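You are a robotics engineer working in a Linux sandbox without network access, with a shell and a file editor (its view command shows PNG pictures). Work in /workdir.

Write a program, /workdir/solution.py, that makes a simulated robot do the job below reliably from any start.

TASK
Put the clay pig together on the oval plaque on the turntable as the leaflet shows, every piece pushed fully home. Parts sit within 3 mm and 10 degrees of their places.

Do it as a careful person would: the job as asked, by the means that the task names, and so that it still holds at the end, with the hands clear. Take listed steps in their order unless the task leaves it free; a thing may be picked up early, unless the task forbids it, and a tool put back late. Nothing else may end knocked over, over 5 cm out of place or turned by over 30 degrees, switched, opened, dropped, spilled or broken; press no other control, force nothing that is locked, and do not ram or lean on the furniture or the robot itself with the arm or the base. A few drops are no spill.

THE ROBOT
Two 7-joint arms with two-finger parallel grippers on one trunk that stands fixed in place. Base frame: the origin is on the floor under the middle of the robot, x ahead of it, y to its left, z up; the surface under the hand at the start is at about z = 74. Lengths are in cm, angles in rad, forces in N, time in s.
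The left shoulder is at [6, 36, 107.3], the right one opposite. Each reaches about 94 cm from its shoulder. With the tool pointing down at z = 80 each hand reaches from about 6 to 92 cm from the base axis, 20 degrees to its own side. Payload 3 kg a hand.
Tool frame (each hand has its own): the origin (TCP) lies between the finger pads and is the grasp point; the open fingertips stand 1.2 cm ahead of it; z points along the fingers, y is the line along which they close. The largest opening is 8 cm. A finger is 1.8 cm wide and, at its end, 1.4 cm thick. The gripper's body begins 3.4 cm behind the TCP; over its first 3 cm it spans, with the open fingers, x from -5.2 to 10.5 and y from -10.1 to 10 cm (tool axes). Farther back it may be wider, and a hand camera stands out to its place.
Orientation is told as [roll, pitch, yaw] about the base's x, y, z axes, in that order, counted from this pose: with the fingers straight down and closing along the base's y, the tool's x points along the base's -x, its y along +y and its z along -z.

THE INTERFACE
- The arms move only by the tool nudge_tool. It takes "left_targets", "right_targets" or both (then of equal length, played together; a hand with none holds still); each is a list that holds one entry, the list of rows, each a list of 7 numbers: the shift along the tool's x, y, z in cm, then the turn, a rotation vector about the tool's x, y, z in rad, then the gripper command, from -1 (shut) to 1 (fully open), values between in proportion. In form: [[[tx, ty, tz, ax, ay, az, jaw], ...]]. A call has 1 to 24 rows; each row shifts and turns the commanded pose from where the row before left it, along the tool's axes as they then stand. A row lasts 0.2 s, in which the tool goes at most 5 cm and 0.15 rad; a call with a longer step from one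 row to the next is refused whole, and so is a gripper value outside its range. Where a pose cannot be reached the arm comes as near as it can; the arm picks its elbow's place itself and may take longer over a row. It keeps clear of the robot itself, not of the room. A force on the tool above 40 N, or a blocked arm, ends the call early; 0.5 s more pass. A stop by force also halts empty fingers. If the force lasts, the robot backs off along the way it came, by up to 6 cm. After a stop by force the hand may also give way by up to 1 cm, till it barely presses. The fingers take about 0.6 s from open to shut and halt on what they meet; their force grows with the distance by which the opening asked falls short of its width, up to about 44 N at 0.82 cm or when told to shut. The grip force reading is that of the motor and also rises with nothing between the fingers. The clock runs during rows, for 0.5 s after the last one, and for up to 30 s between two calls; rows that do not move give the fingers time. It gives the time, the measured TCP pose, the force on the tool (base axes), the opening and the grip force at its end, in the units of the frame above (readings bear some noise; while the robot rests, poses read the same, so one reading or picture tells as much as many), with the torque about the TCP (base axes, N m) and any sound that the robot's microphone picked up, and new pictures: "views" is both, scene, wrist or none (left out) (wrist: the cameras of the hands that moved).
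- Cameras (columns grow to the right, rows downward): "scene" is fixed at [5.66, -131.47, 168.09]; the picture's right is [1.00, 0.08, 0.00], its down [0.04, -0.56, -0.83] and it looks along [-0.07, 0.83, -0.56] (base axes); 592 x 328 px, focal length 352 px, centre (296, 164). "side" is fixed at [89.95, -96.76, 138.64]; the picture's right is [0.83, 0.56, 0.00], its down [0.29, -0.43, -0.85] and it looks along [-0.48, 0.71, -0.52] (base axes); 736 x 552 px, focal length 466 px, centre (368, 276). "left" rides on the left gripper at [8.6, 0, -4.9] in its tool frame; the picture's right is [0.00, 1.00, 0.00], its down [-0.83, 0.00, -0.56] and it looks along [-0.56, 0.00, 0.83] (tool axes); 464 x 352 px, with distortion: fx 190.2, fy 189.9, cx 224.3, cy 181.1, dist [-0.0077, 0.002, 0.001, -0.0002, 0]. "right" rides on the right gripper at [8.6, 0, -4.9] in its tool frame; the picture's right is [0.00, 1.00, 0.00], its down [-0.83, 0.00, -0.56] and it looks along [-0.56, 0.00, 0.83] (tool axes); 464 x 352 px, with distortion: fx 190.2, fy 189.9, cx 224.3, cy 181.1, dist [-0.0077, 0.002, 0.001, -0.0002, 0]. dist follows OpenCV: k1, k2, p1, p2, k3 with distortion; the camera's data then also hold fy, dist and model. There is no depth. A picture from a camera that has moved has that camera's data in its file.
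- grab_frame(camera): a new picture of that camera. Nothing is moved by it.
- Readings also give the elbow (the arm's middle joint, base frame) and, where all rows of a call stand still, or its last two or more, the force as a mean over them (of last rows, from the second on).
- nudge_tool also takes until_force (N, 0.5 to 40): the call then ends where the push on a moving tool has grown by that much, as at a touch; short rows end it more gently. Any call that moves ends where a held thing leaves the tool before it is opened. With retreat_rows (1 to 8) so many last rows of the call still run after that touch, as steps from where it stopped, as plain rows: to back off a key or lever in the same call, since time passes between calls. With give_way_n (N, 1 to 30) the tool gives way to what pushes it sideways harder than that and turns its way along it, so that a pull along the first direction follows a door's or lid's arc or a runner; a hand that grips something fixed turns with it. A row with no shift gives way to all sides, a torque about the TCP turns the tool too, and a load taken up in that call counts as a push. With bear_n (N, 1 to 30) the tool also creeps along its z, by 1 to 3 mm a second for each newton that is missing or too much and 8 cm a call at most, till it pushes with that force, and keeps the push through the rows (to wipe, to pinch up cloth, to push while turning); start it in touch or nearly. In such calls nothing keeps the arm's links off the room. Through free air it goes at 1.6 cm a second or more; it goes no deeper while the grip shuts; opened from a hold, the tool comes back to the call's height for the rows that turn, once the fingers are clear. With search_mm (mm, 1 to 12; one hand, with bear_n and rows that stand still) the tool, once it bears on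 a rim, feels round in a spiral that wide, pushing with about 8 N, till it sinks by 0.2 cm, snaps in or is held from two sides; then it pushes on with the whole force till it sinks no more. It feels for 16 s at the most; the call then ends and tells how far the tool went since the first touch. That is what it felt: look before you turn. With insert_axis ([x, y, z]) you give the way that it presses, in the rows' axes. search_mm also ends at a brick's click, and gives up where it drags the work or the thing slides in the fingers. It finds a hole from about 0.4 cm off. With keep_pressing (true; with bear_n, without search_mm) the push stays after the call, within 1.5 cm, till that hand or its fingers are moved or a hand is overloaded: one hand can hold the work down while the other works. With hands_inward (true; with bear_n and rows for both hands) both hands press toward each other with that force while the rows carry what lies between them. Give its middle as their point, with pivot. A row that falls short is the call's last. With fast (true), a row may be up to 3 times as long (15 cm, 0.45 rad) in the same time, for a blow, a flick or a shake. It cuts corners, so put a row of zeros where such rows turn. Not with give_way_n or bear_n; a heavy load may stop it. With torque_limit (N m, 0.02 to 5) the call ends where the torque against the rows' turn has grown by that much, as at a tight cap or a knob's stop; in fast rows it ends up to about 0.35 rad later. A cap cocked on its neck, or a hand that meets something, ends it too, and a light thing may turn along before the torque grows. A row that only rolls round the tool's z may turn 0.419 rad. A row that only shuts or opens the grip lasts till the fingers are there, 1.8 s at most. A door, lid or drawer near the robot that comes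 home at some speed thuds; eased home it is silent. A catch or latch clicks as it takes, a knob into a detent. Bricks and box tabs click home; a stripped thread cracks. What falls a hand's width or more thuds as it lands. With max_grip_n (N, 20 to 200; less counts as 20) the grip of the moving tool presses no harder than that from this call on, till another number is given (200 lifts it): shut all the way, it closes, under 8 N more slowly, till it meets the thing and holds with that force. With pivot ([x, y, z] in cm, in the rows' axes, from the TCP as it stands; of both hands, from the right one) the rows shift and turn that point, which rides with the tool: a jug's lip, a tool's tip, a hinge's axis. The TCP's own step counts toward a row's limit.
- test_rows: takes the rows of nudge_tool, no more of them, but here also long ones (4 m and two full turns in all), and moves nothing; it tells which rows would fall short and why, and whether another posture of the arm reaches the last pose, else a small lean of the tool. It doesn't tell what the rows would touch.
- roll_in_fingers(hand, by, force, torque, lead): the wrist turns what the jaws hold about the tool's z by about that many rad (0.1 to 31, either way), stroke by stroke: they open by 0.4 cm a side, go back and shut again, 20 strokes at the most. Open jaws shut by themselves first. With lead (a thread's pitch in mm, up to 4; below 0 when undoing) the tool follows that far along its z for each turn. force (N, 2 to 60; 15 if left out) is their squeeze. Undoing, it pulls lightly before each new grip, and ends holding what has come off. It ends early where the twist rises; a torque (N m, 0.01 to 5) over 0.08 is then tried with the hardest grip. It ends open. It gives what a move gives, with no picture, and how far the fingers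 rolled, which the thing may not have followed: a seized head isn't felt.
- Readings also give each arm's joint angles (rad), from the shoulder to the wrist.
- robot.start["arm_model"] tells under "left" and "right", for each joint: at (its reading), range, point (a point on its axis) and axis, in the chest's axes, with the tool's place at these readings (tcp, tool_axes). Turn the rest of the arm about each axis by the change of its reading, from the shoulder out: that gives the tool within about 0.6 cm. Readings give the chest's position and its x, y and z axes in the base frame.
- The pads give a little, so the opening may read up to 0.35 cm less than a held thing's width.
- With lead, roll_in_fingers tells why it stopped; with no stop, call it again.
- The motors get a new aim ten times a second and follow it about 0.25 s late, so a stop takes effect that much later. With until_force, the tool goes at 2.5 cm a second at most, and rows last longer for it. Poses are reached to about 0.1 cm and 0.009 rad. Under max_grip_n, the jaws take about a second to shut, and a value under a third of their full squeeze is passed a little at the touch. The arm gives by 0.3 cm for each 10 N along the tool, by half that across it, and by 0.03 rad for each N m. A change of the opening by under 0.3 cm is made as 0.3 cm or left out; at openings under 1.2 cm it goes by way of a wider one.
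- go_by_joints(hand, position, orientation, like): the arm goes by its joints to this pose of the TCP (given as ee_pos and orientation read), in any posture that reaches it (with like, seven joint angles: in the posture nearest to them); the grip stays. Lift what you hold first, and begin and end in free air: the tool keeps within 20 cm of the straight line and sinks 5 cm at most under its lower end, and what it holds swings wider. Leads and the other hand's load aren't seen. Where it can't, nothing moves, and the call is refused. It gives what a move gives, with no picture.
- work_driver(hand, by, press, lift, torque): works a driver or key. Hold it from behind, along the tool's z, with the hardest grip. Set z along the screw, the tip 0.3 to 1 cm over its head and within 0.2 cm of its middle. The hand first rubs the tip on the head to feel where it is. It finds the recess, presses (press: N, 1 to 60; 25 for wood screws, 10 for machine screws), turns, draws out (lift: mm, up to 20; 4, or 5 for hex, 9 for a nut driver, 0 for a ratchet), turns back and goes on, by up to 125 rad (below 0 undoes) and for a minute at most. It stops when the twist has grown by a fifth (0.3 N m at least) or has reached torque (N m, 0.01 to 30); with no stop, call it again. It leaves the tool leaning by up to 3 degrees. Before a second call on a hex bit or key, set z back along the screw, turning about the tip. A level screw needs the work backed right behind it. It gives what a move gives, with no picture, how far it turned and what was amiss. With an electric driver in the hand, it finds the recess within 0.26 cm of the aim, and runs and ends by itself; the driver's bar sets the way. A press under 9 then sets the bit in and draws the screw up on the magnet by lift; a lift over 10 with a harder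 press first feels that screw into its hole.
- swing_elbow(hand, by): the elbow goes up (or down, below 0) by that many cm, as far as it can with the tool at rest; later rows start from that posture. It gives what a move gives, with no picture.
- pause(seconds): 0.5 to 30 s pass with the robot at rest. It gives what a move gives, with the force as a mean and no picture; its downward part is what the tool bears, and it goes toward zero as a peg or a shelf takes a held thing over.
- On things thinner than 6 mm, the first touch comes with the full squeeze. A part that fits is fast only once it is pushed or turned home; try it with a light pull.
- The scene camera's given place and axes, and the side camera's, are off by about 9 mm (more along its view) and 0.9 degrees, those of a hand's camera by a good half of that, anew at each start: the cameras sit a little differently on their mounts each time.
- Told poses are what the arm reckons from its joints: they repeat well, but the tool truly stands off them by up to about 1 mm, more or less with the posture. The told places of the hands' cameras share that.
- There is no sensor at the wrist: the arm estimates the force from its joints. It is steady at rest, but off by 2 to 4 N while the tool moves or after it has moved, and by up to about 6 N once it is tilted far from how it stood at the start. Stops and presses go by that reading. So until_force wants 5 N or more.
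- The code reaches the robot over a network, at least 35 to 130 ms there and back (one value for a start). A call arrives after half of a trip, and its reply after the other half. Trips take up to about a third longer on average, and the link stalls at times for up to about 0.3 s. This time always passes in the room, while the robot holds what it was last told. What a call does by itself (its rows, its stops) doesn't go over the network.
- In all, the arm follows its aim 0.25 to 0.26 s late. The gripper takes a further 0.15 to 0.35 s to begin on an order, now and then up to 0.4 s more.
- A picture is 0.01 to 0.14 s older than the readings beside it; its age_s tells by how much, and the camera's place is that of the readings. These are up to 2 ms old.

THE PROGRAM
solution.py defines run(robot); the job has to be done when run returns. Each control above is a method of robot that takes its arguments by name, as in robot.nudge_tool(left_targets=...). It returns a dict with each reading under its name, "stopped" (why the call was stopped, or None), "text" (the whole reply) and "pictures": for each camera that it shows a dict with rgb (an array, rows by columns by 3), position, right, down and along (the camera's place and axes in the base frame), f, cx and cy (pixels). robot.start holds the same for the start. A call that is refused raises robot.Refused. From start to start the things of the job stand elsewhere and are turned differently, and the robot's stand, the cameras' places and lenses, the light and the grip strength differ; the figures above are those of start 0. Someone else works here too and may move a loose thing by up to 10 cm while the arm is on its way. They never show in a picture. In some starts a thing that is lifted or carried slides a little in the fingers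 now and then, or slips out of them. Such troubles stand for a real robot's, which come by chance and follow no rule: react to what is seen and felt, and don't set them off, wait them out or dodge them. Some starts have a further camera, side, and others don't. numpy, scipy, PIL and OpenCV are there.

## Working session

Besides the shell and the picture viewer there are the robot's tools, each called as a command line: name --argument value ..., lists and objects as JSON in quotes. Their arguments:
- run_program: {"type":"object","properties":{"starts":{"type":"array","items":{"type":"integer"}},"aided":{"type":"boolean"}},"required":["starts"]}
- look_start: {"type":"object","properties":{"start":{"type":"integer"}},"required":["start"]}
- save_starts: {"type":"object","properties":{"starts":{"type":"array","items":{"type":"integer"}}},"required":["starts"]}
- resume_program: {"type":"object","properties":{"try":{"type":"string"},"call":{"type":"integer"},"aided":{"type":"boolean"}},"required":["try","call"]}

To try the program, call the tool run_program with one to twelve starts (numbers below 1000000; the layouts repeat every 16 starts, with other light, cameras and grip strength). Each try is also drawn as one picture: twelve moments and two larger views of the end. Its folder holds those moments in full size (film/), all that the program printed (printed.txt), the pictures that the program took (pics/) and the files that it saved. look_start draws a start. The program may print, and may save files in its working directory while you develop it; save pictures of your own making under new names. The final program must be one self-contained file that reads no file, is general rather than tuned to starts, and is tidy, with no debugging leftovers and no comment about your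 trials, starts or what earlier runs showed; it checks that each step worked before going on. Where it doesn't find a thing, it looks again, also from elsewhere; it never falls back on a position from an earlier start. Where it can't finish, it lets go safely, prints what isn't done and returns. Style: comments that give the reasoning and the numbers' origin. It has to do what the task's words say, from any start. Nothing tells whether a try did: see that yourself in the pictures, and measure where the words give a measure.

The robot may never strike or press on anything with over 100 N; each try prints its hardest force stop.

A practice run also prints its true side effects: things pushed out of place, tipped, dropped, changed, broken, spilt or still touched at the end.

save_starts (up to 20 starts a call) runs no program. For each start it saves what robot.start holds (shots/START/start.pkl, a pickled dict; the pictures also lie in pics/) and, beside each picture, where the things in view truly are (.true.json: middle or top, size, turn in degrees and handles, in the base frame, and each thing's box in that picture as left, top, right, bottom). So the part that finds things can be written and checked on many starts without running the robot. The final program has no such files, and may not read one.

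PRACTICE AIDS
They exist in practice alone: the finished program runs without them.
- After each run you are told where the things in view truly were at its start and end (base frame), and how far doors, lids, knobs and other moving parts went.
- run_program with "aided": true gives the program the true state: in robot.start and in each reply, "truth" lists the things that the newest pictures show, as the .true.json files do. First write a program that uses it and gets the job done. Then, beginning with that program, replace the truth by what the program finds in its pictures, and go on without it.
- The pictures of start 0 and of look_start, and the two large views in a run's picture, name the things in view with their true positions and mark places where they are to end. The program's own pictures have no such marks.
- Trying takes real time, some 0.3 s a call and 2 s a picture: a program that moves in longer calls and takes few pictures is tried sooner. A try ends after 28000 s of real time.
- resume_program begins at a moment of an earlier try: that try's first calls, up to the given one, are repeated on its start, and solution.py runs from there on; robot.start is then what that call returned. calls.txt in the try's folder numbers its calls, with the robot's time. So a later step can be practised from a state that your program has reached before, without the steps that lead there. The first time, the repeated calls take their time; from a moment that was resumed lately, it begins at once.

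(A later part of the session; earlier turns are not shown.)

```bash
cd /workdir; cat src/h_plan.py dev/plan_all.py
```

```text
# ----------------------------------------------------------------------------------------------
# Choosing grips
# ----------------------------------------------------------------------------------------------
PAD_MIDDLE = 0.35           # along the tool's z: a pad runs from 0.5 cm behind the TCP to the tip
SLACKS = (1.6, 0.7)         # how much wider than a part the fingers open: with room, and without
PUSH_OPENING = 5.0          # two fingers that far apart push the plate without spinning it
PUSH_PLAY = 0.6             # between them and its rim as they come down
STAND_OFF = 2.0             # from a seat's entry to the first touch
LET_GO = 0.8                # and how much wider to let go of it


@dataclass
class Reach:
    """A tool pose, the pose from which a straight move leads there, and the posture at that one."""
    T: np.ndarray
    entry: np.ndarray
    q: np.ndarray
    opening: float
    run: np.ndarray         # the postures on the way in
    cost: float


def grip_styles(upright, contacts, leans):
    """Grips from tool axes [azimuth] and the points midway between the two contacts. A style is a
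    lean about the closing line and the spot on the pads that meets the contacts. Returns the tool's
    poses [style, azimuth] and a cost to each style that grows as the spot nears the pad's edge."""
    spots = [(0, PAD_MIDDLE), (0, 0.62), (0, 0.8), (0.3, 0.62), (-0.3, 0.62), (0.52, 0.82), (-0.52, 0.82)]
    lean, u, w = np.array([(a * DEG, *spot) for a in leans for spot in spots]).T
    rot = upright @ about(1, lean)[:, None]
    tools = pose(rot, contacts - (rot @ np.c_[u, 0 * u, w][:, None, :, None])[..., 0])
    edge = np.minimum(0.9 - np.abs(u), 1.2 - w)
    return tools, (4 * (0.85 - edge) + 0.5 * np.abs(lean) + np.abs(u))[:, None]


def square_grips(kind):
    """Grips for fitting a part, in its own frame: the fingers close across its axis, at its waist.
    Returns the tool's poses [style, azimuth], the width at each azimuth and the costs."""
    size = KINDS[kind]
    azimuths = np.arange(0, 360, 10 if size.width == size.depth else 90) * DEG      # an oval only square
    leans = np.arange(-60, 61, 7.5) if size.width > 5 else np.arange(-172.5, 181, 7.5)
    tools, cost = grip_styles(about(2, azimuths + np.pi / 2) @ TOOL_DOWN, size.waist * EZ, leans)
    widths = np.hypot(size.width * np.cos(azimuths), size.depth * np.sin(azimuths))
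    return tools, widths, cost + (widths > size.width + 0.1) * 2.0


def carrying_grips(part):
    """Grips that only have to carry a part, in the base frame: any two opposite spots of its clay, or
    of the whole of it, will do if the line between them is within the pads' friction (25 degrees)."""
    azimuth, slope = grid(np.arange(0, 360, 10), [0, -20, 20]).T * DEG
    upright = np.tile(about(2, azimuth) @ about(0, slope) @ TOOL_DOWN, (2, 1, 1))
    closing, ends = upright[:, :, 1], []
    whole = place(part.T, np.concatenate([solid.points for solid in part.solids]))
    for sign in (1, -1):
        along = sign * closing @ whole.T
        along[:len(slope), len(part.solids[0].points):] = -np.inf
        weights = np.exp((along - along.max(1, keepdims=True)) / 0.02)
        ends.append(weights @ whole / weights.sum(1, keepdims=True))
    skew = angle_between(ends[0] - ends[1], closing)
    keep = skew < 25 * DEG
    keep[len(slope):] &= np.linalg.norm(np.subtract(*np.split(ends[0] - ends[1], 2)), axis=1) > 0.1
    first, second = ends[0][keep], ends[1][keep]
    tools, cost = grip_styles(upright[keep], (first + second) / 2, np.arange(-45, 46, 9))
    widths = np.ceil(np.sum((first - second) * closing[keep], 1) * 10) / 10
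    cost = cost + 5 * skew[keep] + 3 * np.abs(np.tile(slope, 2)[keep]) + 0.3 * widths
    for end in (first, second):
        x, _, z = np.moveaxis((inverse(tools) @ np.c_[end, np.ones(len(end))][..., None])[..., :3, 0], -1, 0)
        cost[(np.abs(x) > 0.8) | (z > 1.05) | (z < -0.4)] = np.inf
    for column, width in enumerate(widths):         # nor may the dowel be in the fingers' way
        cost[clearance_to(part, tools[:, column], width + 0.3) < 0, column] = np.inf
    return tools, widths, cost


def tightness(clearance):
    """The cost of passing that near to something."""
    return np.where(clearance > 0.05, 4 * np.exp(-np.maximum(clearance, 0) / 0.35), np.inf)


def clearances(room, tools, gaps, but=()):
    """Room.clearance for a table of poses with an opening to each column."""
    out = np.zeros(tools.shape[:2])
    for gap in np.unique(gaps.round(2)):
        columns = gaps.round(2) == gap
        some = tools[:, columns].reshape(-1, 4, 4)
        rough = room.distance(place(some, gripper_skin(gap)[::23])).min(1)
        rough[rough > 0] = room.clearance(some[rough > 0], gap, but, floor=0)
        out[:, columns] = rough.reshape(len(tools), -1)
    return out


def posture_costs(arm, tools, wanted):
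    """How awkward the best posture is for each of the wanted poses; infinite for the rest."""
    out = np.full(wanted.shape, np.inf)
    for index in zip(*np.nonzero(wanted)):
        q = arm.postures(tools[index], 40)
        if len(q):
            out[index] = arm.awkwardness(q).min()
    return out


def find_reach(rig, hand, T, ways, opening, but=()):
    """The best way in to the pose T, of the given shifts from it; None if none is free."""
    arm, shares = rig.arms[hand], np.array([1, 0.7, 0.4, 0.2, 0])[:, None]
    lines = [pose(T[:3, :3], T[:3, 3] + shares * by) for by in ways]
    room = np.array([rig.room.clearance(line, opening, but) for line in lines])
    costs = tightness(room).mean(1) + tightness(room[:, 0] - 0.6)
    for i in np.argsort(costs)[:np.isfinite(costs).sum()]:
        choice = rig.postures(hand, lines[i][0])
        for q in choice[::max(1, len(choice) // 8)][:5]:
            run = arm.follow(q, lines[i])
            if run is not None and rig.arm_clearance(hand, run).min() > 0:
                return Reach(T, lines[i][0], q, opening, run, costs[i] + arm.awkwardness(run).max())
    return None


def ways_from_table(T):
    """Up, back along the fingers, between these two, or along the pads."""
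    back, along = -T[:3, 2], T[:3, 0]
    return [5.5 * unit(by) for by in (EZ, back, EZ + back, back + 0.5 * along, back - 0.5 * along) if unit(by)[2] > 0.4]


def pick_costs(room, part, tools, widths):
    """For a table of grips on a part that lies in the room: their costs, and how wide to open."""
    by_slack = np.array([tightness(clearances(room, tools, widths + slack, [part])) + 0.8 * i
                         for i, slack in enumerate(SLACKS)])
    return by_slack.min(0), np.minimum(widths + np.take(SLACKS, by_slack.argmin(0)), WIDEST)


@dataclass
class Plan:
    hand: str
    part: Thing
    pick: Reach
    seat: Reach
    width: float
    cost: float


def plan_move(rig, part, goal, hands=HANDS):
    """The cheapest way to pick the part up and set it down at the goal with one grip, or None."""
    size, room = KINDS[part.kind], rig.room
    grips, widths, grip_cost = square_grips(part.kind)
    picks, seats = part.T @ grips, goal @ grips
    seat_cost = tightness(clearances(room, seats, widths + LET_GO, [part]))
    pick_cost, openings = pick_costs(room, part, picks, widths)
    pick_cost += grip_cost
    # From one azimuth at the pick, the part's symmetry leads to these at the seat.
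    count = len(widths)
    offsets = np.arange(0, count, count // (size.turns or count))
    partners = (np.arange(count)[:, None] + offsets) % count
    seat_wanted = np.isfinite(seat_cost) & np.isfinite(pick_cost)[:, partners].any(2)
    pick_wanted = np.isfinite(pick_cost) & np.isfinite(seat_cost)[:, partners].any(2)
    options = []
    for hand in hands:
        first = pick_cost + posture_costs(rig.arms[hand], picks, pick_wanted)
        second = seat_cost + posture_costs(rig.arms[hand], seats, seat_wanted)
        total = first[:, :, None] + second[:, partners]
        options += [(total[s, a, k], hand, s, a, partners[a, k]) for s, a, k in np.argwhere(np.isfinite(total))]
    best, picked, seated = None, {}, {}
    for rough, hand, s, a, b in sorted(options):
        if best is not None and (rough > best.cost or len(picked) + len(seated) > 40):
            break
        if (hand, s, a) not in picked:
            picked[hand, s, a] = find_reach(rig, hand, picks[s, a], ways_from_table(picks[s, a]), openings[s, a], [part])
        if picked[hand, s, a] and (hand, s, b) not in seated:
            seated[hand, s, b] = find_reach(rig, hand, seats[s, b], [(size.stroke + STAND_OFF) * goal[:3, 2]],
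                                            widths[b] + LET_GO, [part])
        pick, seat = picked[hand, s, a], seated.get((hand, s, b))
        if pick and seat:
            cost = max(rough, pick.cost + seat.cost + pick_cost[s, a] + seat_cost[s, b])
            if best is None or cost < best.cost:
                best = Plan(hand, part, pick, seat, widths[a], cost)
    return best




def unhandiness(kind, rot):
    """How far parts with these axes are from lying in the handiest way; an ear also has to lie flat."""
    size = KINDS[kind]
    off = np.abs(np.arccos(np.clip(rot[..., 2, 2], -1, 1)) - size.tilts[0] * DEG)
    return off + (size.width > size.depth) * np.abs(np.arcsin(np.clip(rot[..., 2, 0], -1, 1)))


def free_spots(room, part):
    """Level places on the table, the board or the block with room all round, and their costs."""
    spots = grid(np.arange(TABLE_FRONT + 9, TABLE_BACK - 9, 2.0), np.arange(TABLE_END + 9, 44, 2.0), [0])
    spots[:, :2] += room.centre
    spots[:, 2] = room.floor(spots)
    spots = spots[(room.floor(spots, 4) == room.floor(spots, -4)) & (room.distance(spots + 6 * EZ) > 4.5)]
    gaps = [room.beyond_plate(spots) - 2]
    gaps += [np.linalg.norm(spots - middle(thing), axis=1) - thing.solids[0].radius
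             for thing in room.loose if thing is not part]
    gap = np.min(gaps, 0) - part.solids[0].radius
    return spots[gap > 2], (6 * np.exp(-gap / 3) + np.linalg.norm(spots - middle(part), axis=1) / 15)[gap > 2]


def settled(room, kind, T):
    """A part that is let go in the pose T, once it has tipped into its handiest way of lying."""
    level, centre = unit(np.cross(EZ, T[:3, 2]) + 1e-6 * EX), SHAPES[kind][0].middle
    rot = turn(level * (KINDS[kind].tilts[0] * DEG - angle_between(T[:3, 2], EZ))) @ T[:3, :3]
    part = thing_at(kind, pose(rot, place(T, centre) - rot @ centre))
    part.T[2, 3] += room.floor(middle(part)) - place(part.T, skin(part))[:, 2].min()
    return part


def find_rest(rig, hand, part, held, rot, opening, goal=None):
    """A way to put down the part, which has the pose held in the tool's frame, on a free spot, with
    the tool's axes rot but turned about the vertical; if it can be, so that it can go on to the goal."""
    room = rig.room
    spots, costs = free_spots(room, part)
    spots, costs = spots[np.argsort(costs)[:60:3]], np.sort(costs)[:60:3]
    rots = about(2, np.arange(0, 360, 30) * DEG) @ rot
    points = place(pose(rots) @ held, skin(part))
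    tools = pose(rots, spots[:, None] - np.c_[points.mean(1)[:, :2], points[..., 2].min(1)])
    costs = costs[:, None] + tightness(clearances(room, tools, np.full(len(rots), opening), [part]))
    costs += posture_costs(rig.arms[hand], tools, np.isfinite(costs))
    first, lies = None, part.T
    for i in np.argsort(costs.min(0))[:np.isfinite(costs).any(0).sum()] if len(spots) else ():
        reach = find_reach(rig, hand, tools[costs[:, i].argmin(), i], [5 * EZ], opening, [part])
        if reach and goal is not None and unhandiness(part.kind, rot @ held[:3, :3]) < 40 * DEG:
            part.T = settled(room, part.kind, reach.T @ held).T
            first, reach, part.T = first or reach, plan_move(rig, part, goal) and reach, lies
        if reach:
            return reach
    return first


def tippings(kind, tools, held, opening):
    """For grips on a part, which has the poses held in the tools' frames: the tools' axes after the
    turn about the closing line that best lays it on a top, and how unhandy it then is."""
    leans = np.arange(-99, 100, 4.5) * DEG
    rot = tools[:, None, :3, :3] @ about(1, leans)
    points = np.concatenate([solid.points for solid in SHAPES[kind]])[::3]
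    lowest = (rot[..., 2, :] @ np.swapaxes(place(held, points), 1, 2)).min(-1)
    room = (rot[..., 2, :] @ gripper_skin(opening).T).min(-1) - lowest
    cost = np.where(room > 0.12, unhandiness(kind, rot @ held[:, None, :3, :3]) + 0.05 * np.abs(leans), np.inf)
    return rot[np.arange(len(rot)), cost.argmin(1)], cost.min(1)


def plan_shift(rig, part, goal=None):
    """A way to move the part to a free spot, turned as far toward its handiest way of lying as the
    hand can turn without touching the top; None if there is none."""
    tools, widths, grip_cost = carrying_grips(part)
    costs, openings = pick_costs(rig.room, part, tools, widths)
    options = np.argwhere(np.isfinite(costs + grip_cost))
    costs, helds = (costs + grip_cost)[tuple(options.T)], inverse(tools[tuple(options.T)]) @ part.T
    rots = np.zeros((len(options), 3, 3))
    for some in np.array_split(np.arange(len(options)), len(options) // 100 + 1) if len(options) else ():
        rots[some], unhandy = tippings(part.kind, tools[tuple(options[some].T)], helds[some], widths.max() + LET_GO)
        costs[some] += 12 * unhandy
    hands = sorted(HANDS, key=lambda hand: np.linalg.norm(rig.arms[hand].shoulder - middle(part)))
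    tries = 0
    for i in np.argsort(costs)[:min(600, np.isfinite(costs).sum())]:
        s, a = options[i]
        for hand in hands:
            if tries < 6 and len(rig.postures(hand, tools[s, a])):
                pick = find_reach(rig, hand, tools[s, a], ways_from_table(tools[s, a]), openings[s, a], [part])
                rest = pick and find_rest(rig, hand, part, helds[i], rots[i], widths[a] + LET_GO, goal)
                tries += bool(pick)
                if rest:
                    return Plan(hand, part, pick, rest, widths[a], costs[i])
    return None


def plan_push(rig, by):
    """A push on the plate's rim that slides the turntable by that much: the hand and its reach."""
    room, pushes = rig.room, []
    for hand, half_turn, lean in itertools.product(HANDS, (0, np.pi), (0, -13, 13, -26, 26)):
        rot = about(2, np.arctan2(by[1], by[0])) @ about(1, lean * DEG) @ about(2, half_turn) @ TOOL_DOWN
        line = pose(rot, room.turntable.T[:3, 3] - 0.4 * EZ - np.arange(14, 19, 0.1)[:, None] * unit(by))
        T = line[np.argmax(room.clearance(line, PUSH_OPENING) > PUSH_PLAY - 0.2)]
        reach = find_reach(rig, hand, T, [4 * EZ], PUSH_OPENING)
        room.slide_turntable(by)
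        run = reach and rig.arms[hand].follow(reach.run[-1], blend(T, shifted(T, by), [0.5, 1]))
        if run is not None and min(room.clearance(shifted(T, by)[None], PUSH_OPENING)[0],
                                   rig.arm_clearance(hand, run[-1:])[0]) > 0.2:
            pushes.append((reach.cost + abs(lean) / 15, hand, reach))
        room.slide_turntable(-by)
    return min(pushes, key=lambda push: push[0])[1:] if pushes else None


def plan_slide(rig, part):
    """The plate overhangs the board, and the palm cannot get down beside it. This finds a slide of the
    turntable that frees the part, leaving its foot on the board and clear of the other things."""
    room, options = rig.room, []
    for length, direction in itertools.product((4, 7), about(2, np.arange(0, 360, 30) * DEG) @ EX):
        by = np.r_[room.centre - room.turntable.T[:2, 3], 0] + length * direction
        if by @ (middle(part) - room.turntable.T[:3, 3]) > 0 or not plan_push(rig, by):
            continue
        room.slide_turntable(by)
        loose, room.loose = room.loose, [part]
        points = np.concatenate([place(thing.T, skin(thing)) for thing in loose + [room.block]])
        under = room.beyond_plate(points) + (PLATE_RADIUS - FOOT_RADIUS) * (points[:, 2] < PLATE_Z - PLATE_THICKNESS - 0.3)
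        plan = under.min() > 1 and plan_shift(rig, part)
        room.loose = loose
        room.slide_turntable(-by)
        options += [(plan.cost + 2 * plan.pick.cost + length / 2, by)] if plan else []
    return min(options, key=lambda option: option[0])[1] if options else None
exec(open('/workdir/dev/env.py').read())
def desc(p):
    G=inverse(p.part.T)@p.pick.T;ax=G[2,:3];c=place(inverse(G),KINDS[p.part.kind].waist*EZ)
    el=lambda T:f"el{np.degrees(np.arcsin(-T[2,2])):3.0f} az{np.degrees(np.arctan2(T[1,2],T[0,2])):4.0f} cam{np.degrees(np.arctan2(T[1,0],T[0,0])):4.0f}"
    return f"{p.hand[0]} {p.cost:5.1f} phi {np.degrees(np.arctan2(ax[0],-ax[2])):4.0f} w {p.width:.1f} uw {c[0]:5.2f} {c[2]:4.2f} op {p.pick.opening:.1f} pick {el(p.pick.T)} {p.pick.cost:4.1f} seat {el(p.seat.T)} {p.seat.cost:4.1f}"
def settle(p):
    T=p.seat.T@inverse(p.pick.T)@p.part.T;k=p.part.kind;tilt=np.degrees(np.arccos(T[2,2]))
    rest=min({'trotter':(0,90,180),'snout':(90,180)}.get(k,KINDS[k].tilts[:1]),key=lambda r:abs(r-tilt));c=place(T,p.part.solids[0].middle)
    ax=unit(np.cross(EZ,T[:3,2])+1e-9*EX);R=turn(ax*(rest-tilt)*DEG)@T[:3,:3];R=frame_from(R[:,2],np.cross(R[:,2],EZ)) if k=='ear' else R;T=pose(R,c-R@p.part.solids[0].middle)
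    T[2,3]+=room.floor(c)-place(T,skin(p.part))[:,2].min();p.part.T=T
    return f't{tilt:.0f} {c[0]-room.centre[0]:.0f},{c[1]-room.centre[1]:.0f}'
if __name__=='__main__':
  for s in map(int,[a for a in sys.argv[1:] if a!='-v']):
    rig=Rig(Fake(s));room=rig.room=true_room(s);out=[];t00=time.time()
    for t in room.loose:
        if t.kind=='trotter' and abs(t.T[2,2])<.1: m=middle(t);t.T=t.T@pose(about(2,np.pi/2))
    for kind,host,rel in STEPS:
        goal=[t for t in room.things() if t.kind==host][0].T@rel;parts=[p for p in room.loose if p.kind==kind]
        if not parts: print(kind,'missing');continue
        for attempt in range(5):
            t=time.time();plans=[p for p in [plan_move(rig,p,goal) for p in parts] if p]
            p=min(plans,key=lambda p:p.cost) if plans else None
            if p: break
            q=next(filter(None,(plan_shift(rig,part,goal) for part in parts)),None)
            if not q:
                part=parts[0];all_=room.loose;room.loose=[part];alone=plan_shift(rig,part);room.loose=all_
                if alone:
                    for o in sorted([o for o in room.loose if o is not part],key=lambda o:np.linalg.norm(middle(o)-middle(part)))[:3]:
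                        q=plan_shift(rig,o)
                        if q: break
                else:
                    sl=plan_slide(rig,part)
                    if sl is not None: room.slide_turntable(sl);goal=shifted(goal,sl);out.append(f'[slide {sl[:2].round(1)} {time.time()-t:.0f}s]');continue
            if not q: break
            out.append(f"[{q.part.kind[:2]} {q.hand[0]}{q.pick.cost:.0f} {settle(q)}]")
        part=p.part if p else parts[0]
        if '-v' in sys.argv: print(f"{kind:8s}{time.time()-t:4.1f}s tilt {np.degrees(np.arccos(part.T[2,2])):3.0f}",desc(p) if p else f'NONE {part.T[:2,3]-room.centre}')
        out.append(f'{kind[:2]} {p.hand[0]}{p.cost:.0f}' if p else kind+' NONE')
        room.loose.remove(part);room.built.append(thing_at(kind,goal));by=np.r_[room.centre-room.turntable.T[:2,3],0]
        if abs(by).max()>1: out.append('[back]' if plan_push(rig,by) else '[NOBACK]');room.slide_turntable(by)
    print(s,f'{time.time()-t00:.0f}s',' '.join(out))
```

```bash
cd /workdir; cat src/k_find.py src/i_scene.py; cat dev/env.py dev/y_base.py dev/e10.py dev/t_find.py
```

```text
# ----------------------------------------------------------------------------------------------
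# Telling the loose parts. The pictures carve out the space that is filled with something of a
# part's colour; shapes are tried on each lump, fitted to the edges and judged by their pixels; and
# the kit's list decides between them.
# ----------------------------------------------------------------------------------------------
VOXEL = 0.3


def part_likeness(rgb):
    """How much pixels look like clay and like the red parts. Dust on the wood is half as grey."""
    _, warmth, redness = tones(rgb)
    red = step((redness - 0.14) / 0.05)
    return step((0.31 - warmth) / 0.07) * (1 - red), red


def carve(room, views, low, high, known=()):
    """For each voxel of the box between the corners how surely it is clay and how surely red."""
    axes = [np.arange(a, b, VOXEL) for a, b in zip(low, high)]
    points = grid(*axes).astype(np.float32)
    alive = np.flatnonzero(room.on_table(points) & (room.distance(points) > -0.3))
    sums = np.zeros((len(points), 4), np.float32)           # clay, red, weight, and pictures
    for view in views:
        eye, rays = view.T[:3, 3], view.coarse_rays()
        lands = eye + rays * (TABLE_Z - eye[2]) / np.minimum(rays[:, 2:], -1e-3)
        blind = view.covered([room.turntable, room.leaflet, room.plaque] + room.built + list(known))
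        sight = np.where(blind | (view.spread(room.on_table(lands)) < 0.9), 0,
                         view.spread(np.minimum(first_hits([room.block], eye, rays)[0], 200)))
        pixels = view.project(points[alive])
        clay, red, free = view.sample(pixels, np.dstack([*part_likeness(view.rgb), sight]).astype(np.float32)).T
        far = np.linalg.norm(points[alive] - eye, axis=1)
        seen = view.holds(pixels) & (free > far)
        sums[alive] += np.c_[clay, red, np.ones(len(far)), far / 25] * (seen * 25 / far)[:, None]
        alive = alive[sums[alive, 2] - sums[alive, :2].sum(1) < 0.9 + 0.3 * sums[alive, 2]]
    share = np.zeros((len(points), 2), np.float32)
    share[alive] = sums[alive, :2] / np.maximum(sums[alive, 2:3], 0.8) * (sums[alive, 3:] > 1.5)
    return share.reshape(*map(len, axes), 2)


class Patch:
    """The pixels of a picture round a spot, with their votes for each colour against bare wood."""

    def __init__(self, room, view, centre, radius, known=()):
        self.view, self.eye, scale = view, view.T[:3, 3], view.scale(centre)
        rim = view.project(centre + ball(0, radius))
        stride = max(1.0, scale / 11)
        columns, rows = (np.arange(a, b, stride) for a, b in zip(np.maximum(rim.min(0), 1),
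                                                                 np.minimum(rim.max(0), view.size - 2)))
        self.weight = 0
        if min(len(rows), len(columns)) < 5 or place(inverse(view.T), centre)[2] < 3:
            return
        pixels = grid(rows, columns)[:, ::-1]
        rays, rgb = view.rays(pixels), view.sample(pixels)
        distance, behind = first_hits(view.screens + room.furniture() + [room.plaque] + room.built + list(known),
                                      self.eye, rays)
        lands = self.eye + rays * (TABLE_Z - self.eye[2]) / np.minimum(rays[:, 2:], -1e-3)
        clear = (distance > np.linalg.norm(centre - self.eye) - 1) & np.isin(behind, ("", "wood")) & room.on_table(lands)
        off = np.linalg.norm(np.cross(centre - self.eye, rays), axis=1)
        clear &= off < radius
        light, warmth, _ = tones(rgb)
        clay, red = part_likeness(rgb)
        table = clear & (behind == "") & (warmth > 0.45)
        bright = step((light - np.median(light[table] if table.any() else light) - 0.16) / 0.07)
        size = int(scale / stride) | 1
        spot = cv2.morphologyEx(light.reshape(len(rows), -1).astype(np.float32), cv2.MORPH_BLACKHAT,
                                cv2.getStructuringElement(cv2.MORPH_ELLIPSE, (size, size))).ravel()
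        dark = step((spot - 0.35) / 0.12)
        # Dowels and holes are small, but they tell which way a part points: they count double.
        votes = {"clay": 2 * clay - 1 - 0.5 * dark * clay, "red": 2 * red - 1, "white": clay - 0.3,
                 "wood": 2 * (bright * (1 - clay - red) - 0.25) * (behind == "") - clay - red,
                 "dark": 3 * np.maximum(dark, 0.5 * (1 - clay - red)) - 1}
        area = (stride * np.linalg.norm(centre - self.eye) / view.focal[0]) ** 2 * (rays @ view.T[:3, 2]) ** 3
        self.rays, self.area = rays[clear], area[clear]
        self.votes = {colour: vote[clear] * self.area for colour, vote in votes.items()}
        self.share = self.area.sum() / (np.pi * radius ** 2)
        self.weight = min(scale, 14) ** 2 * (self.area[off[clear] < 1.0].sum() > 0.6)

    def judge(self, thing):
        """The votes that the thing gets, its area in sight and its whole area, in square cm."""
        colours = first_hits([thing], self.eye, self.rays)[1]
        return np.array([sum(vote[colours == colour].sum() for colour, vote in self.votes.items()),
                         self.area[colours != ""].sum()])


def patches_at(room, views, centre, radius, known=(), most=5):
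    near = sorted((view for view in views if view.holds(view.project(centre), -10)), key=lambda v: -v.scale(centre))
    patches = [patch for patch in (Patch(room, view, centre, radius, known) for view in near[:most + 2]) if patch.weight]
    return sorted(patches, key=lambda patch: -patch.weight * patch.share)[:most]


def verdict(thing, patches):
    """The votes for the thing as a mean over the patches, and as a share of all that it could get."""
    weights = np.array([patch.weight for patch in patches])
    votes, areas = np.array([patch.judge(thing) for patch in patches]).T
    whole = np.minimum(np.array([patch.share for patch in patches]) + 0.25, 1)
    return weights @ votes / (weights @ whole), weights @ votes / max(weights @ areas, 1e-6)


@functools.cache
def attitudes(kind):
    """Ways in which the kind may lie, as poses with its middle over the origin and its lowest point
    at z = 0; which of them are usual; and points inside it and in a shell round it."""
    size, solids = KINDS[kind], [solid for solid in SHAPES[kind] if solid.colour != "dark"]
    tilts = sorted({0, 30, 60, 90, 120, 150, 180} | set(size.tilts))
    rolls = (0, 45, 90, 135) if size.width != size.depth else (0,)
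    yaw, tilt, roll = np.array([(yaw, tilt, roll) for tilt in tilts for roll in rolls for yaw in range(0, 360, 15)
                                if 0 < tilt < 180 or (roll == 0 and yaw < (180 if len(rolls) > 1 else 1))]).T
    rot = about(2, yaw * DEG) @ about(0, tilt * DEG) @ about(2, roll * DEG)
    at = -rot @ solids[0].middle
    at[:, 2] = -(rot[:, 2] @ np.concatenate([solid.points for solid in solids]).T).min(1)
    points = np.random.default_rng(0).uniform(-1, 1, (2500, 3)) * (solids[0].radius + 0.6) + solids[0].middle
    depth = solids[0].outside(points)
    probes = np.r_[points[depth < -0.1][:40], points[(depth > 0.15) & (depth < 0.6)][:40]]
    return pose(rot, at), np.isin(tilt, size.tilts) & (roll == 0), probes


def guesses(room, kind, filled, low, seed, most=3):
    """The best few ways, with axes well apart, to lay the kind into the filled voxels at the seed."""
    poses, usual, probes = attitudes(kind)
    floors = np.unique([room.floor(seed, inset) for inset in (-1.2, 0, 1.2)])
    shifts = grid(*[np.arange(-2, 3) * VOXEL] * 2, floors) + [*seed[:2], 0]
    strides = np.array(filled.strides) // filled.itemsize
    offsets, bases = ((np.rint(p / VOXEL) @ strides).astype(np.int32) for p in (place(poses, probes), shifts - low))
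    match = np.stack([filled.take(offsets + base, mode="clip") @ np.repeat([0.025, -0.01], 40) for base in bases], 1)
    score, out = match.max(1) + 0.1 * usual, []
    while len(out) < most and score.max() > max([0.3] + [best - 0.2 for best, _, _ in out]):
        i = score.argmax()
        out.append((score[i], thing_at(kind, shifted(poses[i], shifts[match[i].argmax()])), usual[i]))
        score[(angle_between(poses[:, :3, 2], poses[i, :3, 2]) < 50 * DEG) & (usual <= usual[i])] = 0
    return out


def resting_belief(usual):
    return belief((0.5, 0.5, 0.004), (0.003, 0.003, 0.3)) if usual else belief((0.5, 0.5, 0.1), 0.2)


def turn_to_marks(thing, views, any_way):
    """Turns a rounded part about its axis, or any way, till its dark marks lie on dark spots."""
    marks = np.array([solid.middle for solid in thing.solids if solid.colour == "dark"])
    centre = thing.solids[0].middle
    turns = about(2, np.arange(0, 360, 6) * DEG)
    if any_way:
        turns = np.r_[turns, Rotation.random(12000, random_state=0).as_matrix()]
    poses = thing.T @ pose(turns, centre - turns @ centre)
    points, score = place(poses, marks), np.zeros(len(poses))
    for view in views:
        size = int(view.scale(middle(thing)) * 1.3) | 1
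        spots = cv2.morphologyEx(tones(view.rgb)[0], cv2.MORPH_BLACKHAT, np.ones((size, size), np.uint8))
        spots = cv2.GaussianBlur(np.minimum(spots, 0.8), (0, 0), size / 7)
        facing = np.sum(unit(points - middle(thing)) * unit(view.T[:3, 3] - points), -1)
        score += ((view.sample(view.project(points), spots) - 0.15) * np.clip(2 * facing - 0.5, 0, 1)).sum(1)
    thing.T = poses[score.argmax()]


def silhouette(thing, view):
    return cv2.convexHull(view.project(thing.solids[0].points, thing.T).astype(np.float32))


def explained(spots, thing, views):
    """Which of the spots lie before, in or behind the thing in most of the pictures."""
    count = np.zeros(len(spots))
    for view in views:
        mask, ring = np.zeros(view.size[::-1], np.uint8), silhouette(thing, view).round().astype(np.int32)
        cv2.polylines(cv2.fillConvexPoly(mask, ring, 1), [ring], True, 1, int(0.7 * view.scale(middle(thing))) + 1)
        count += view.sample(view.project(spots), mask)
    return count > 0.55 * len(views)


@dataclass
class Candidate:
    thing: Thing
    score: float
    views: list

    def overlap(self, second):
        """The share of its pixels that the second one claims as well."""
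        rings = [(silhouette(self.thing, view), silhouette(second.thing, view)) for view in self.views]
        return np.mean([cv2.intersectConvexConvex(a, b)[0] / max(cv2.contourArea(a), 1) for a, b in rings])


def try_shapes(room, rough, patches):
    """Fits the rough guesses at one spot, and returns the best candidate of each kind."""
    views, best = [patch.view for patch in patches], {}
    for _, thing, usual in sorted(rough, key=lambda guess: -guess[0] * guess[1].solids[0].radius):
        if np.pi * thing.solids[0].radius ** 2 < 0.5 * max([0] + [found.score for found in best.values()]):
            continue
        fit([thing], views, [room.turntable, room.block], [resting_belief(usual)], (4, 2))
        if thing.kind in ("body", "head", "snout") or (thing.kind in ("trotter", "apple") and not usual):
            turn_to_marks(thing, views, not usual and thing.kind != "snout")
            fit([thing], views, [room.turntable, room.block], [resting_belief(usual)], (2.5, 1.5))
        score, quality = verdict(thing, patches)
        score *= 1 if usual else 0.9
        thing.info = (round(score, 2), round(quality, 2), bool(usual));recognise.all.append(thing)
        if quality > 0.3 and (thing.kind not in best or score > best[thing.kind].score):
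            best[thing.kind] = Candidate(thing, score, views)
    return list(best.values())


def recognise(room, views, wanted, low, high, known=()):
    """Finds parts of the wanted kinds (a list, with repeats) in the box between the corners."""
    share, found = carve(room, views, low, high, known), []
    recognise.all = []
    for channel, colour in enumerate(("clay", "red")):
        kinds = [kind for kind in dict.fromkeys(wanted) if SHAPES[kind][0].colour == colour]
        filled = step((share[..., channel] - 0.62) / 0.15)
        smooth = ndimage.gaussian_filter(filled, 0.45 / VOXEL)
        spots = low + VOXEL * np.argwhere(smooth > 0.25)
        heights = (smooth + 0.3 * ndimage.distance_transform_edt(smooth > 0.5, VOXEL))[smooth > 0.25]
        heights *= spots[:, 2] < room.floor(spots, -1) + 3.1        # no part has its middle higher
        while kinds and np.any(heights > 0.25):
            seed = spots[heights.argmax()]
            heights[np.linalg.norm(spots - seed, axis=1) < 1.0] = 0
            rough = [guess for kind in kinds for guess in guesses(room, kind, filled, low, seed)]
            large = any(KINDS[thing.kind].width > 4 for _, thing, _ in rough)
            patches = patches_at(room, views, seed, 4.6 if large else 3.6, known) if rough else []
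            tried = try_shapes(room, rough, patches) if patches else []
            if tried:
                best = max(tried, key=lambda candidate: candidate.score)
                heights[explained(spots, best.thing, best.views)] = 0
                found += tried
    if not found:
        return []
    rows = [[candidate.thing.kind == kind for candidate in found] for kind in KINDS]
    rows += [[candidate is a or candidate is b for candidate in found] for a, b in itertools.combinations(found, 2)
             if SHAPES[a.thing.kind][0].colour == SHAPES[b.thing.kind][0].colour
             and np.linalg.norm(middle(a.thing) - middle(b.thing)) < 10 and max(a.overlap(b), b.overlap(a)) > 0.4]
    limits = [wanted.count(kind) for kind in KINDS] + [1] * (len(rows) - len(KINDS))
    chosen = optimize.milp([-candidate.score for candidate in found], integrality=1, bounds=optimize.Bounds(0, 1),
                           constraints=optimize.LinearConstraint(np.array(rows, float), ub=limits)).x
    return [candidate.thing for candidate, taken in zip(found, chosen) if taken > 0.5]
# ----------------------------------------------------------------------------------------------
# Finding the furniture
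# ----------------------------------------------------------------------------------------------
WOOD_RATIOS = np.array([0.23, 0.0, -0.37])      # log of R, G and B over G on the table top


def table_tones(view):
    """The colours of the wood that lies in front of the robot."""
    pixels = view.project(grid(np.arange(45, 75.0), np.arange(-50, 50.0), [TABLE_Z]))
    rgb = view.sample(pixels[view.holds(pixels)])
    return rgb[(tones(rgb)[1] > 0.33) & (rgb[:, 0] < 245)]


def white_balance(view):
    """Gains that take the camera's colour cast away, by giving the table its known colour."""
    shades = np.log(table_tones(view) + 6)
    return np.exp(WOOD_RATIOS - np.median(shades - shades[:, 1:2], 0))


def best_pose(views, maps, poses, points, weights):
    """Of the poses, the one that lays the points with positive weights where the maps (-1 to 1, and
    0 where nothing can be told) are high and the others where they are low, and its score."""
    score = np.zeros(len(poses))
    for view, evidence in zip(views, maps):
        for i in range(0, len(poses), 2000):
            pixels = view.project(points, poses[i:i + 2000].astype(np.float32))
            score[i:i + 2000] += (view.sample(pixels, evidence) * view.holds(pixels)) @ weights
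    return poses[score.argmax()], score.max() / np.abs(weights).sum()


def evidence_of(view, colour, hidden=()):
    likeness = looks_like(colour, *tones(view.rgb))
    return np.where(view.covered(hidden), 0, 2 * likeness - 1).astype(np.float32)


def level_poses(xs, ys, z, yaws=(0,)):
    x, y, yaw = grid(xs, ys, yaws).T
    return pose(about(2, yaw), np.c_[x, y, np.full(len(x), z)])


def find_turntable(views):
    """A white disc with wood all round it."""
    rings = lathe([(0, 7), (0, PLATE_RADIUS - 1), (0, PLATE_RADIUS + 1), (0, PLATE_RADIUS + 2.5)], sides=20)
    return best_pose(views, [evidence_of(view, "white") for view in views],
                     level_poses(np.arange(35, 90, 0.7), np.arange(-35, 35, 0.7), PLATE_Z),
                     rings, np.repeat([1, 1, -1, -1], 20))


def find_leaflet(views, turntable):
    """A sheet that leans back behind the turntable, told by its lower edge and corners."""
    half, slope = LEAFLET_SIZE[0] / 2, about(1, np.pi / 2 - LEAFLET_SLOPE)
    points = [np.r_[grid([0], np.linspace(-half + 2, half - 2, 14), [d]),
                    grid([0], [d - half, half - d], np.arange(2, 14, 2))] for d in (0.8, -0.8)]
    x, y = turntable.T[:2, 3]
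    poses = level_poses(x + np.arange(15, 32, 0.6), y + np.arange(-20, 25, 0.8), TABLE_Z + 0.4,
                        np.arange(-18, 19, 3) * DEG) @ pose(slope)
    return best_pose(views, [evidence_of(view, "paper", [turntable]) for view in views], poses,
                     np.concatenate(points), np.repeat([1, -1], len(points[0])))


def find_block(views, turntable):
    """A square of wood that is lighter than the table."""
    maps = []
    for view in views:
        light, warmth, _ = tones(view.rgb)
        likeness = step((light - np.median(tones(table_tones(view))[0]) - 0.22) / 0.06) * step((warmth - 0.2) / 0.05)
        maps.append(np.where(view.covered([turntable]), 0, 2 * likeness - 1).astype(np.float32))
    ring = grid(*[np.linspace(-1, 1, 5)] * 2, [0])
    ring = ring[np.abs(ring).max(1) == 1]
    x, y = turntable.T[:2, 3]
    poses = level_poses(x + np.arange(-10, 10), y + np.r_[-40:-20, 21:41], BLOCK_Z, np.arange(-45, 45, 5) * DEG)
    return best_pose(views, maps, poses, np.r_[ring * (BLOCK_HALF - 0.9), ring * (BLOCK_HALF + 0.9)],
                     np.repeat([1, -1], len(ring)))


def find_plaque(views, turntable):
    """The plaque is nearly as white as the plate, so it is told by its wooden rod and pegs."""
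    points = np.r_[grid([0], [ROD_AT], np.linspace(PLAQUE_TOP + 0.5, ROD_TOP - 0.5, 4)),
                   [(*at, PLAQUE_TOP + z) for at in PEGS["trotter"] + PEGS["apple"] for z in (0.4, 0.9)]]
    maps = [cv2.GaussianBlur(cv2.dilate(evidence_of(view, "wood"), np.ones((3, 3))), (0, 0), 1.5) for view in views]
    x, y = turntable.T[:2, 3]
    steps = np.arange(-6, 6.1, 0.35)
    return best_pose(views, maps, level_poses(x + steps, y + steps, PLATE_Z, np.arange(0, 360, 4) * DEG),
                     points, np.ones(len(points)))
import glob,sys
for f in sorted(glob.glob('/workdir/src/[a-w]_*.py')): exec(compile(open(f).read(),f,'exec'))
exec(open('/workdir/dev/y_base.py').read());exec(open('/workdir/dev/fake.py').read())
def sheet(ims,cols,name='/workdir/v/a.png'):
    ims=[np.clip(i,0,255).astype(np.uint8) for i in ims];ims=[i if i.ndim==3 else np.dstack([i]*3) for i in ims]
    while len(ims)%cols: ims.append(ims[0]*0)
    cv2.imwrite(name,np.vstack([np.hstack(ims[i:i+cols]) for i in range(0,len(ims),cols)])[:,:,::-1])
def overlay(view,things,half=None,X=None,n=260,extra=(),img=None):
    src=np.clip(view.rgb if img is None else img,0,255).astype(np.uint8)
    if X is None: A=np.eye(3)[:2];im=src.copy()
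    else:
        c=view.project(np.array([X],float))[0];r=half*view.focal[0]/place(inverse(view.T),np.array(X,float))[2];k=n/2/r
        A=np.array([[k,0,n/2-k*c[0]],[0,k,n/2-k*c[1]]]);im=cv2.warpAffine(src,A,(n,n),flags=cv2.INTER_CUBIC)
    for t in things:
        p,nn,col=outline(view,t,[o for o in list(things)+list(extra) if o is not t])
        for u in (view.project(p,t.T)@A[:,:2].T+A[:,2]) if len(p) else []: cv2.circle(im,tuple((u*8).round().astype(int)),6,(0,255,0),-1,cv2.LINE_AA,3)
    return im
CAM=pose(np.array([[0,1,0],[-np.cos(.597),0,-np.sin(.597)],[-np.sin(.597),0,np.cos(.597)]]).T,[8.6,0,-4.9])
def load_views(run,s,tags=None):
    rig=Rig(Fake(s%16));S=rig.read;V=[]
    if s>=16:
        P={h:{**json.load(open(f'/workdir/runs/{run}/pics/000_{h}.json')),'rgb':cv2.imread(f'/workdir/runs/{run}/pics/000_{h}.png')[:,:,::-1]} for h in HANDS}
        rig.read={**S,'pictures':P}
    E=Eyes(rig);V=list(E.first) if s<16 else []
    for e in pickle.load(open(f'/workdir/runs/{run}/log.pkl','rb')):
        if tags and e['tag'] not in tags: continue
        h=e['hand'];rig.read=e['read'];V.append(E.view(h,e['pic']));V[-1].tag=e['tag'];V[-1].truth=e.get('truth')
    return V
def true_calibrate(V,s):
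    R=true_room(s);th=[R.turntable,R.block,R.plaque]
    fit(th,V,[R.leaflet],[belief(.02,.001)]*3,(10,6,3,2,1.5),MOUNT_BELIEF);return R
yaw=lambda T:round(np.degrees(np.arctan2(T[1,0],T[0,0])),1)
def tape_job(run,upto=10**9):
    "job with furniture settled and all views of a tape"
    rp=Replay(run);job=Job(Wrap(rp));job.find_furniture();V=list(job.eyes.first)
    for n,(name,k,r) in enumerate(rp.calls[:upto]):
        if name=='grab_frame':
            job.rig.read=rp.reply(n);V.append(job.eyes.view(k['camera'],job.rig.read['pictures'][k['camera']]));V[-1].n=n
    job.settle_furniture(V);return job,V


import sys,pickle,time,json
class Tee:
    def __init__(s): s.f=open('log.txt','w',buffering=1)
    def write(s,t): s.f.write(t)
    def flush(s): pass
np.set_printoptions(precision=2,suppress=True,linewidth=170)
def dirn(az,el): return np.array([np.cos(el*DEG)*np.cos(az*DEG),np.cos(el*DEG)*np.sin(az*DEG),np.sin(el*DEG)])
NAMES={'clay apple':'apple','clay arm':'arm','clay collar':'collar','clay ear':'ear','clay pig body':'body','clay pig head':'head','clay snout':'snout','clay trotter':'trotter','curly clay tail':'tail','pointed clay hat':'hat','oval clay plaque':'plaque'}
def true_thing(t):
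    k=NAMES[t['name']];R=about(2,t['yaw']*DEG)@about(0,t['tilt']*DEG)
    zc=t['size'][2]/2-(1.2 if k in('arm','ear','snout','tail','hat') else 0)
    return thing_at(k,pose(R,np.array(t['centre'])-R[:,2]*zc))
LEAF=[(19.2,12,0),(21.2,1,-4),(23.3,.2,-7.6),(22.4,-6.3,-3.6),(24,2,-1.2),(19.2,3.1,-1.4),(22,7.7,-.9),(23.9,-.3,10.3),(23.2,-2.8,6.5),(23.4,-3.5,0),(22.3,3,-8),(20.7,7.2,-1.5),(23.2,9.3,-3),(23.9,3.2,-13),(23.7,-7.9,.4),(19.6,11.7,-3.2)]
def true_room(s):
    sys.path.insert(0,'/workdir');from tool_truth import truth
    L=truth(s%16);P=[t for t in L if 'plaque' in t['name']][0]
    c=np.array(P['centre'][:2]);lx,ly,la=LEAF[s%16]
    room=Room(thing_at('turntable',pose(at=np.r_[c,PLATE_Z])),thing_at('block',pose(at=np.r_[c+[-1,-28],BLOCK_Z])),thing_at('leaflet',pose(about(2,la*DEG)@about(1,30*DEG),np.r_[c+[lx,ly],74.5])),true_thing(P))
    room.loose=[true_thing(t) for t in L if t['name'] in NAMES and t is not P]
    if s%16==7: room.loose.append(true_thing(dict(name='curly clay tail',yaw=-34,tilt=90,size=[1.3,1.3,3.4],centre=[49.2,-24.1,75.6])))
    return room
class Wrap:
    "logs calls"
    def __init__(s,r):
        s.r=r;s.Refused=r.Refused;s.n=0;s.tape=None if type(r).__name__ in('Fake','Replay') else open('tape.pkl','wb')
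        s.keep('start',{},r.start)
        s.start=dict(r.start)
        if 'arm_model' not in s.start:
            S=pickle.load(open('/workdir/shots/0/start.pkl','rb'));s.start['arm_model']=S['arm_model'];s.start['chest position']=S['chest position']
    def keep(s,name,k,r):
        if s.tape: pickle.dump((name,k,{**r,'pictures':{c:{**p,'rgb':None} for c,p in r.get('pictures',{}).items()}}),s.tape);s.tape.flush()
    def __getattr__(s,name):
        def f(**k):
            s.n+=1;t=time.time();r=getattr(s.r,name)(**k);s.keep(name,k,r)
            h=k.get('hand') or k.get('camera') or ('left' if 'left_targets' in k else 'right')
            if name in('nudge_tool','go_by_joints','pause'):
                rows=np.array(k[h+'_targets'][0]) if name=='nudge_tool' else None
                d='' if rows is None else f"{len(rows)}r {rows[:,:3].sum(0)} j{rows[-1,6]*4+4:.1f} "+str({a:(np.round(b,2).tolist() if a=='insert_axis' else b) for a,b in k.items() if 'targets' not in a} or '')
                extra=[l for l in r['text'].split('\n') if l and not l.startswith(('t:','left','right','chest','stops so','truth'))]
                print(f"#{s.n} {r['t']:6.1f} {h[0]} {name[:5]} {d} -> {r[h+'_ee_pos']} F{r.get(h+'_mean force',r[h+'_force'])} M{r[h+'_moment']} g{r[h+'_finger_gap']}/{r[h+'_gripper_force']}",' | '.join(extra)[:330])
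            return r
        return f
def run(robot):
    sys.stdout=Tee();job=Job(Wrap(robot));t0=time.time();c0=time.process_time()
    job.find_furniture();views=list(job.eyes.first);job.survey(views)
    job.settle_furniture(views)
    print([t.T[:3,3] for t in job.room.furniture()],len(views),'real',time.time()-t0,'cpu',time.process_time()-c0)
exec(open('/workdir/dev/env.py').read())
def report(found,R,verbose=False):
    o=[];bad=0;E=[]
    for t in R.loose:
        c=[f for f in found if f.kind==t.kind and np.linalg.norm(middle(f)-middle(t))<1.2]
        f=c[0] if c else thing_at(t.kind,shifted(t.T,9.9*EZ));a=np.degrees(angle_between(f.T[:3,2],t.T[:3,2]));d=np.linalg.norm(middle(f)-middle(t))*10
        if t.kind=='collar': a=min(a,180-a)
        r=np.degrees(angle_between(f.T[:3,0],t.T[:3,0])) if KINDS[t.kind].turns else 0
        if t.kind not in('head','body'): r=min(r,180-r)
        flag=d>2.5 or a>12 or r>12;bad+=flag
        o.append(f"{t.kind[:3]} {d:.1f}/{a:.0f}/{r:.0f}" if flag else '');E.append(d)
        if flag or verbose: print('      ',t.kind,middle(t)-np.r_[R.centre,0],t.T[:3,2],[(c.kind[:3],*map(float,c.info),int(np.degrees(angle_between(c.T[:3,2],t.T[:3,2])))) for c in sorted(recognise.all,key=lambda c:-c.info[0]) if np.linalg.norm(middle(c)-middle(t))<1.3][:4])
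    return ' '.join(filter(None,o))+f' median {np.median(E):.1f}'
if __name__=='__main__':
  for run in sys.argv[1:]:
    s=int(run.split('start')[1]);job,V=tape_job(run);R=true_room(s);room=job.room;t0=time.time()
    print(run,'plaque',room.plaque.T[:3,3]-R.plaque.T[:3,3],yaw(room.plaque.T),'block',room.block.T[:3,3]-R.block.T[:3,3])
    if np.abs(room.plaque.T[:3,3]-R.plaque.T[:3,3]).max()>.4: continue
    F=recognise(room,V,[k[0] for k in STEPS],np.r_[room.centre+[-21,-52],73.8],np.r_[room.centre+[27,52],82])
    print('   ',round(time.time()-t0,1),len(recognise.all),report(F,R))
```

View /workdir/start0/pics/000_side.png

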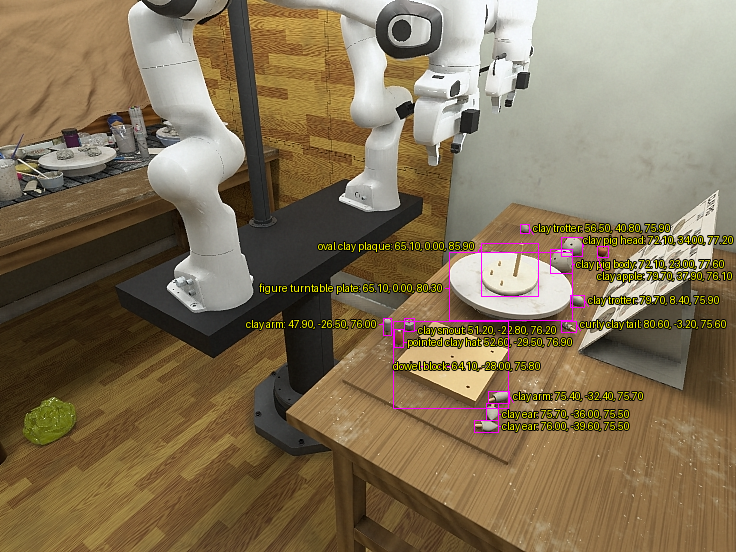

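```bash
cd /workdir; cat dev/fake.py; cat lastlog build_x fakerun; cat dev/e8.py; ls runs | tail -30; cat tool_truth.py
```

```text
import glob
"kinematic stand-in for the robot (no pictures, no contact)"
class Fake:
    offline=True
    class Refused(Exception): pass
    def __init__(s,start):
        s.start=pickle.load(open(f'/workdir/shots/{start}/start.pkl','rb'));s.arm={h:Arm(h,s.start) for h in HANDS}
        s.q={h:np.array(s.start[h+'_joint angles']) for h in HANDS};s.g={h:8. for h in HANDS};s.t=0;s.width=lambda h:0
    def reply(s,stopped=None):
        r=dict(stopped=stopped,text='',t=s.t,pictures=s.start['pictures'])
        for h in HANDS:
            T=s.arm[h].tool(s.q[h]);r[h+'_ee_pos']=T[:3,3].round(2).tolist();r[h+'_orientation']=Rotation.from_matrix(T[:3,:3]@TOOL_DOWN).as_euler('xyz').tolist()
            r[h+'_joint angles']=s.q[h].tolist();r[h+'_finger_gap']=s.g[h];r[h+'_gripper_force']=0;r[h+'_force']=[0,0,0];r[h+'_moment']=[0,0,0]
        return r
    def go_by_joints(s,hand,position,orientation,like):
        s.t+=1+np.abs(s.q[hand]-like).max()*2.5;s.q[hand]=np.array(like);return s.reply()
    def nudge_tool(s,**k):
        for h in HANDS:
            if h+'_targets' in k:
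                T=s.arm[h].tool(s.q[h]);P=[]
                for r in k[h+'_targets'][0]: T=T@pose(turn(r[3:6]),r[:3]);P.append(T);s.t+=.2
                Q=s.arm[h].follow(s.q[h],P)
                if Q is None: return s.reply('fell short')
                s.q[h]=Q[-1];s.g[h]=max(r[6]*4+4,s.width(h))
        s.t+=.5;return s.reply()
    def grab_frame(s,camera): return s.reply()
    def pause(s,seconds): return s.reply()
class End(BaseException): pass
class Replay:
    "plays a run's tape back"
    offline=True
    class Refused(Exception): pass
    def __init__(s,run,upto=10**9):
        s.dir=f'/workdir/runs/{run}';s.calls=[];s.n=0;s.upto=upto;s.off=[]
        with open(s.dir+'/tape.pkl','rb') as f:
            try:
                while True: s.calls.append(pickle.load(f))
            except EOFError: pass
        names=sorted({f.split('/')[-1][:3] for f in glob.glob(s.dir+'/pics/*.png')},key=int)
        s.names=dict(zip([n for n,c in enumerate(s.calls) if c[2]['pictures']],names))
        s.start=s.reply(0)
    def reply(s,n):
        r=dict(s.calls[n][2]);r['pictures']={c:{**p,'rgb':cv2.imread(f'{s.dir}/pics/{s.names[n]}_{c}.png')[:,:,::-1]} for c,p in r['pictures'].items()};return r
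    def __getattr__(s,name):
        def f(**k):
            s.n+=1
            if s.n>=len(s.calls) or s.n>s.upto or s.calls[s.n][0]!=name: raise End(s.n,name,k)
            return s.reply(s.n)
        return f
#!/bin/bash
d=$(ls -d /workdir/runs/* | sort | tail -1); cat $d/log.txt
#!/bin/bash
cd /workdir; cat src/[a-w]_*.py dev/y_base.py dev/$1.py > solution.py
#!/bin/bash
mkdir -p /tmp/fk; cd /tmp/fk; python3 -c "
exec(open('/workdir/solution.py').read());exec(open('/workdir/dev/fake.py').read())
try: run(Fake($1))
finally: sys.stdout=sys.__stdout__
"; cut -c1-150 log.txt | tail -${2:-30}
def run(robot):
    x=X(robot,0);h='left';R=x.room
    x.true(h,'plaque')
    for st,part in[(0,x.part('body')),(1,x.part('apple')),(2,x.part('trotter',0))]:
        R.loose.remove(part);R.built.append(thing_at(part.kind,R.plaque.T@STEPS[st][1]))
    x.jaws(h,3.3);x.glide(h,shifted(x.aim[h],6*EZ))
    p=x.fetch(4,['right'],x.part('arm',0));h,T,n=x.bring(p)
    x.creep(h,T,n,[1.1,.9,.6,.3,0,-.2],8);x.true(h,'arm','plaque','body')
    x.release(h,p.goal)
    for st in(6,8,10,12):
        p=x.fetch(st);h,T,n=x.bring(p);k=KINDS[p.part.kind].stroke
        x.creep(h,T,n,[k-.2,k-.5,.3,0,-.2],8);x.true(h,p.part.kind,'plaque')
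        x.release(h,p.goal)
    x.true(h,'clay')
002_start1
003_start0
004_start11
005_start0
006_start0
007_start0
008_start2
009_start2
010_start0
011_start0
012_start0
013_start0
013_start2
013_start4
013_start7
014_start17
014_start18
014_start19
014_start20
014_start23
014_start25
014_start27
014_start29
015_start32
015_start34
015_start35
015_start36
015_start39
015_start43
import json,glob,sys
def truth(s):
    out={}
    for f in sorted(glob.glob(f'/workdir/shots/{s}/pics/*.true.json')):
        for t in json.load(open(f))['things']:
            out[(t['name'],tuple(t['centre']))]=t
    return [out[k] for k in sorted(out)]
if __name__=='__main__':
  for s in sys.argv[1:]:
    print('---',s)
    for t in truth(s):
        print(f"{t['name'][:22]:22s}",t['centre'],t.get('size'),t.get('yaw'),t.get('tilt'),t.get('foot_top_z'), t.get('now',''))
```

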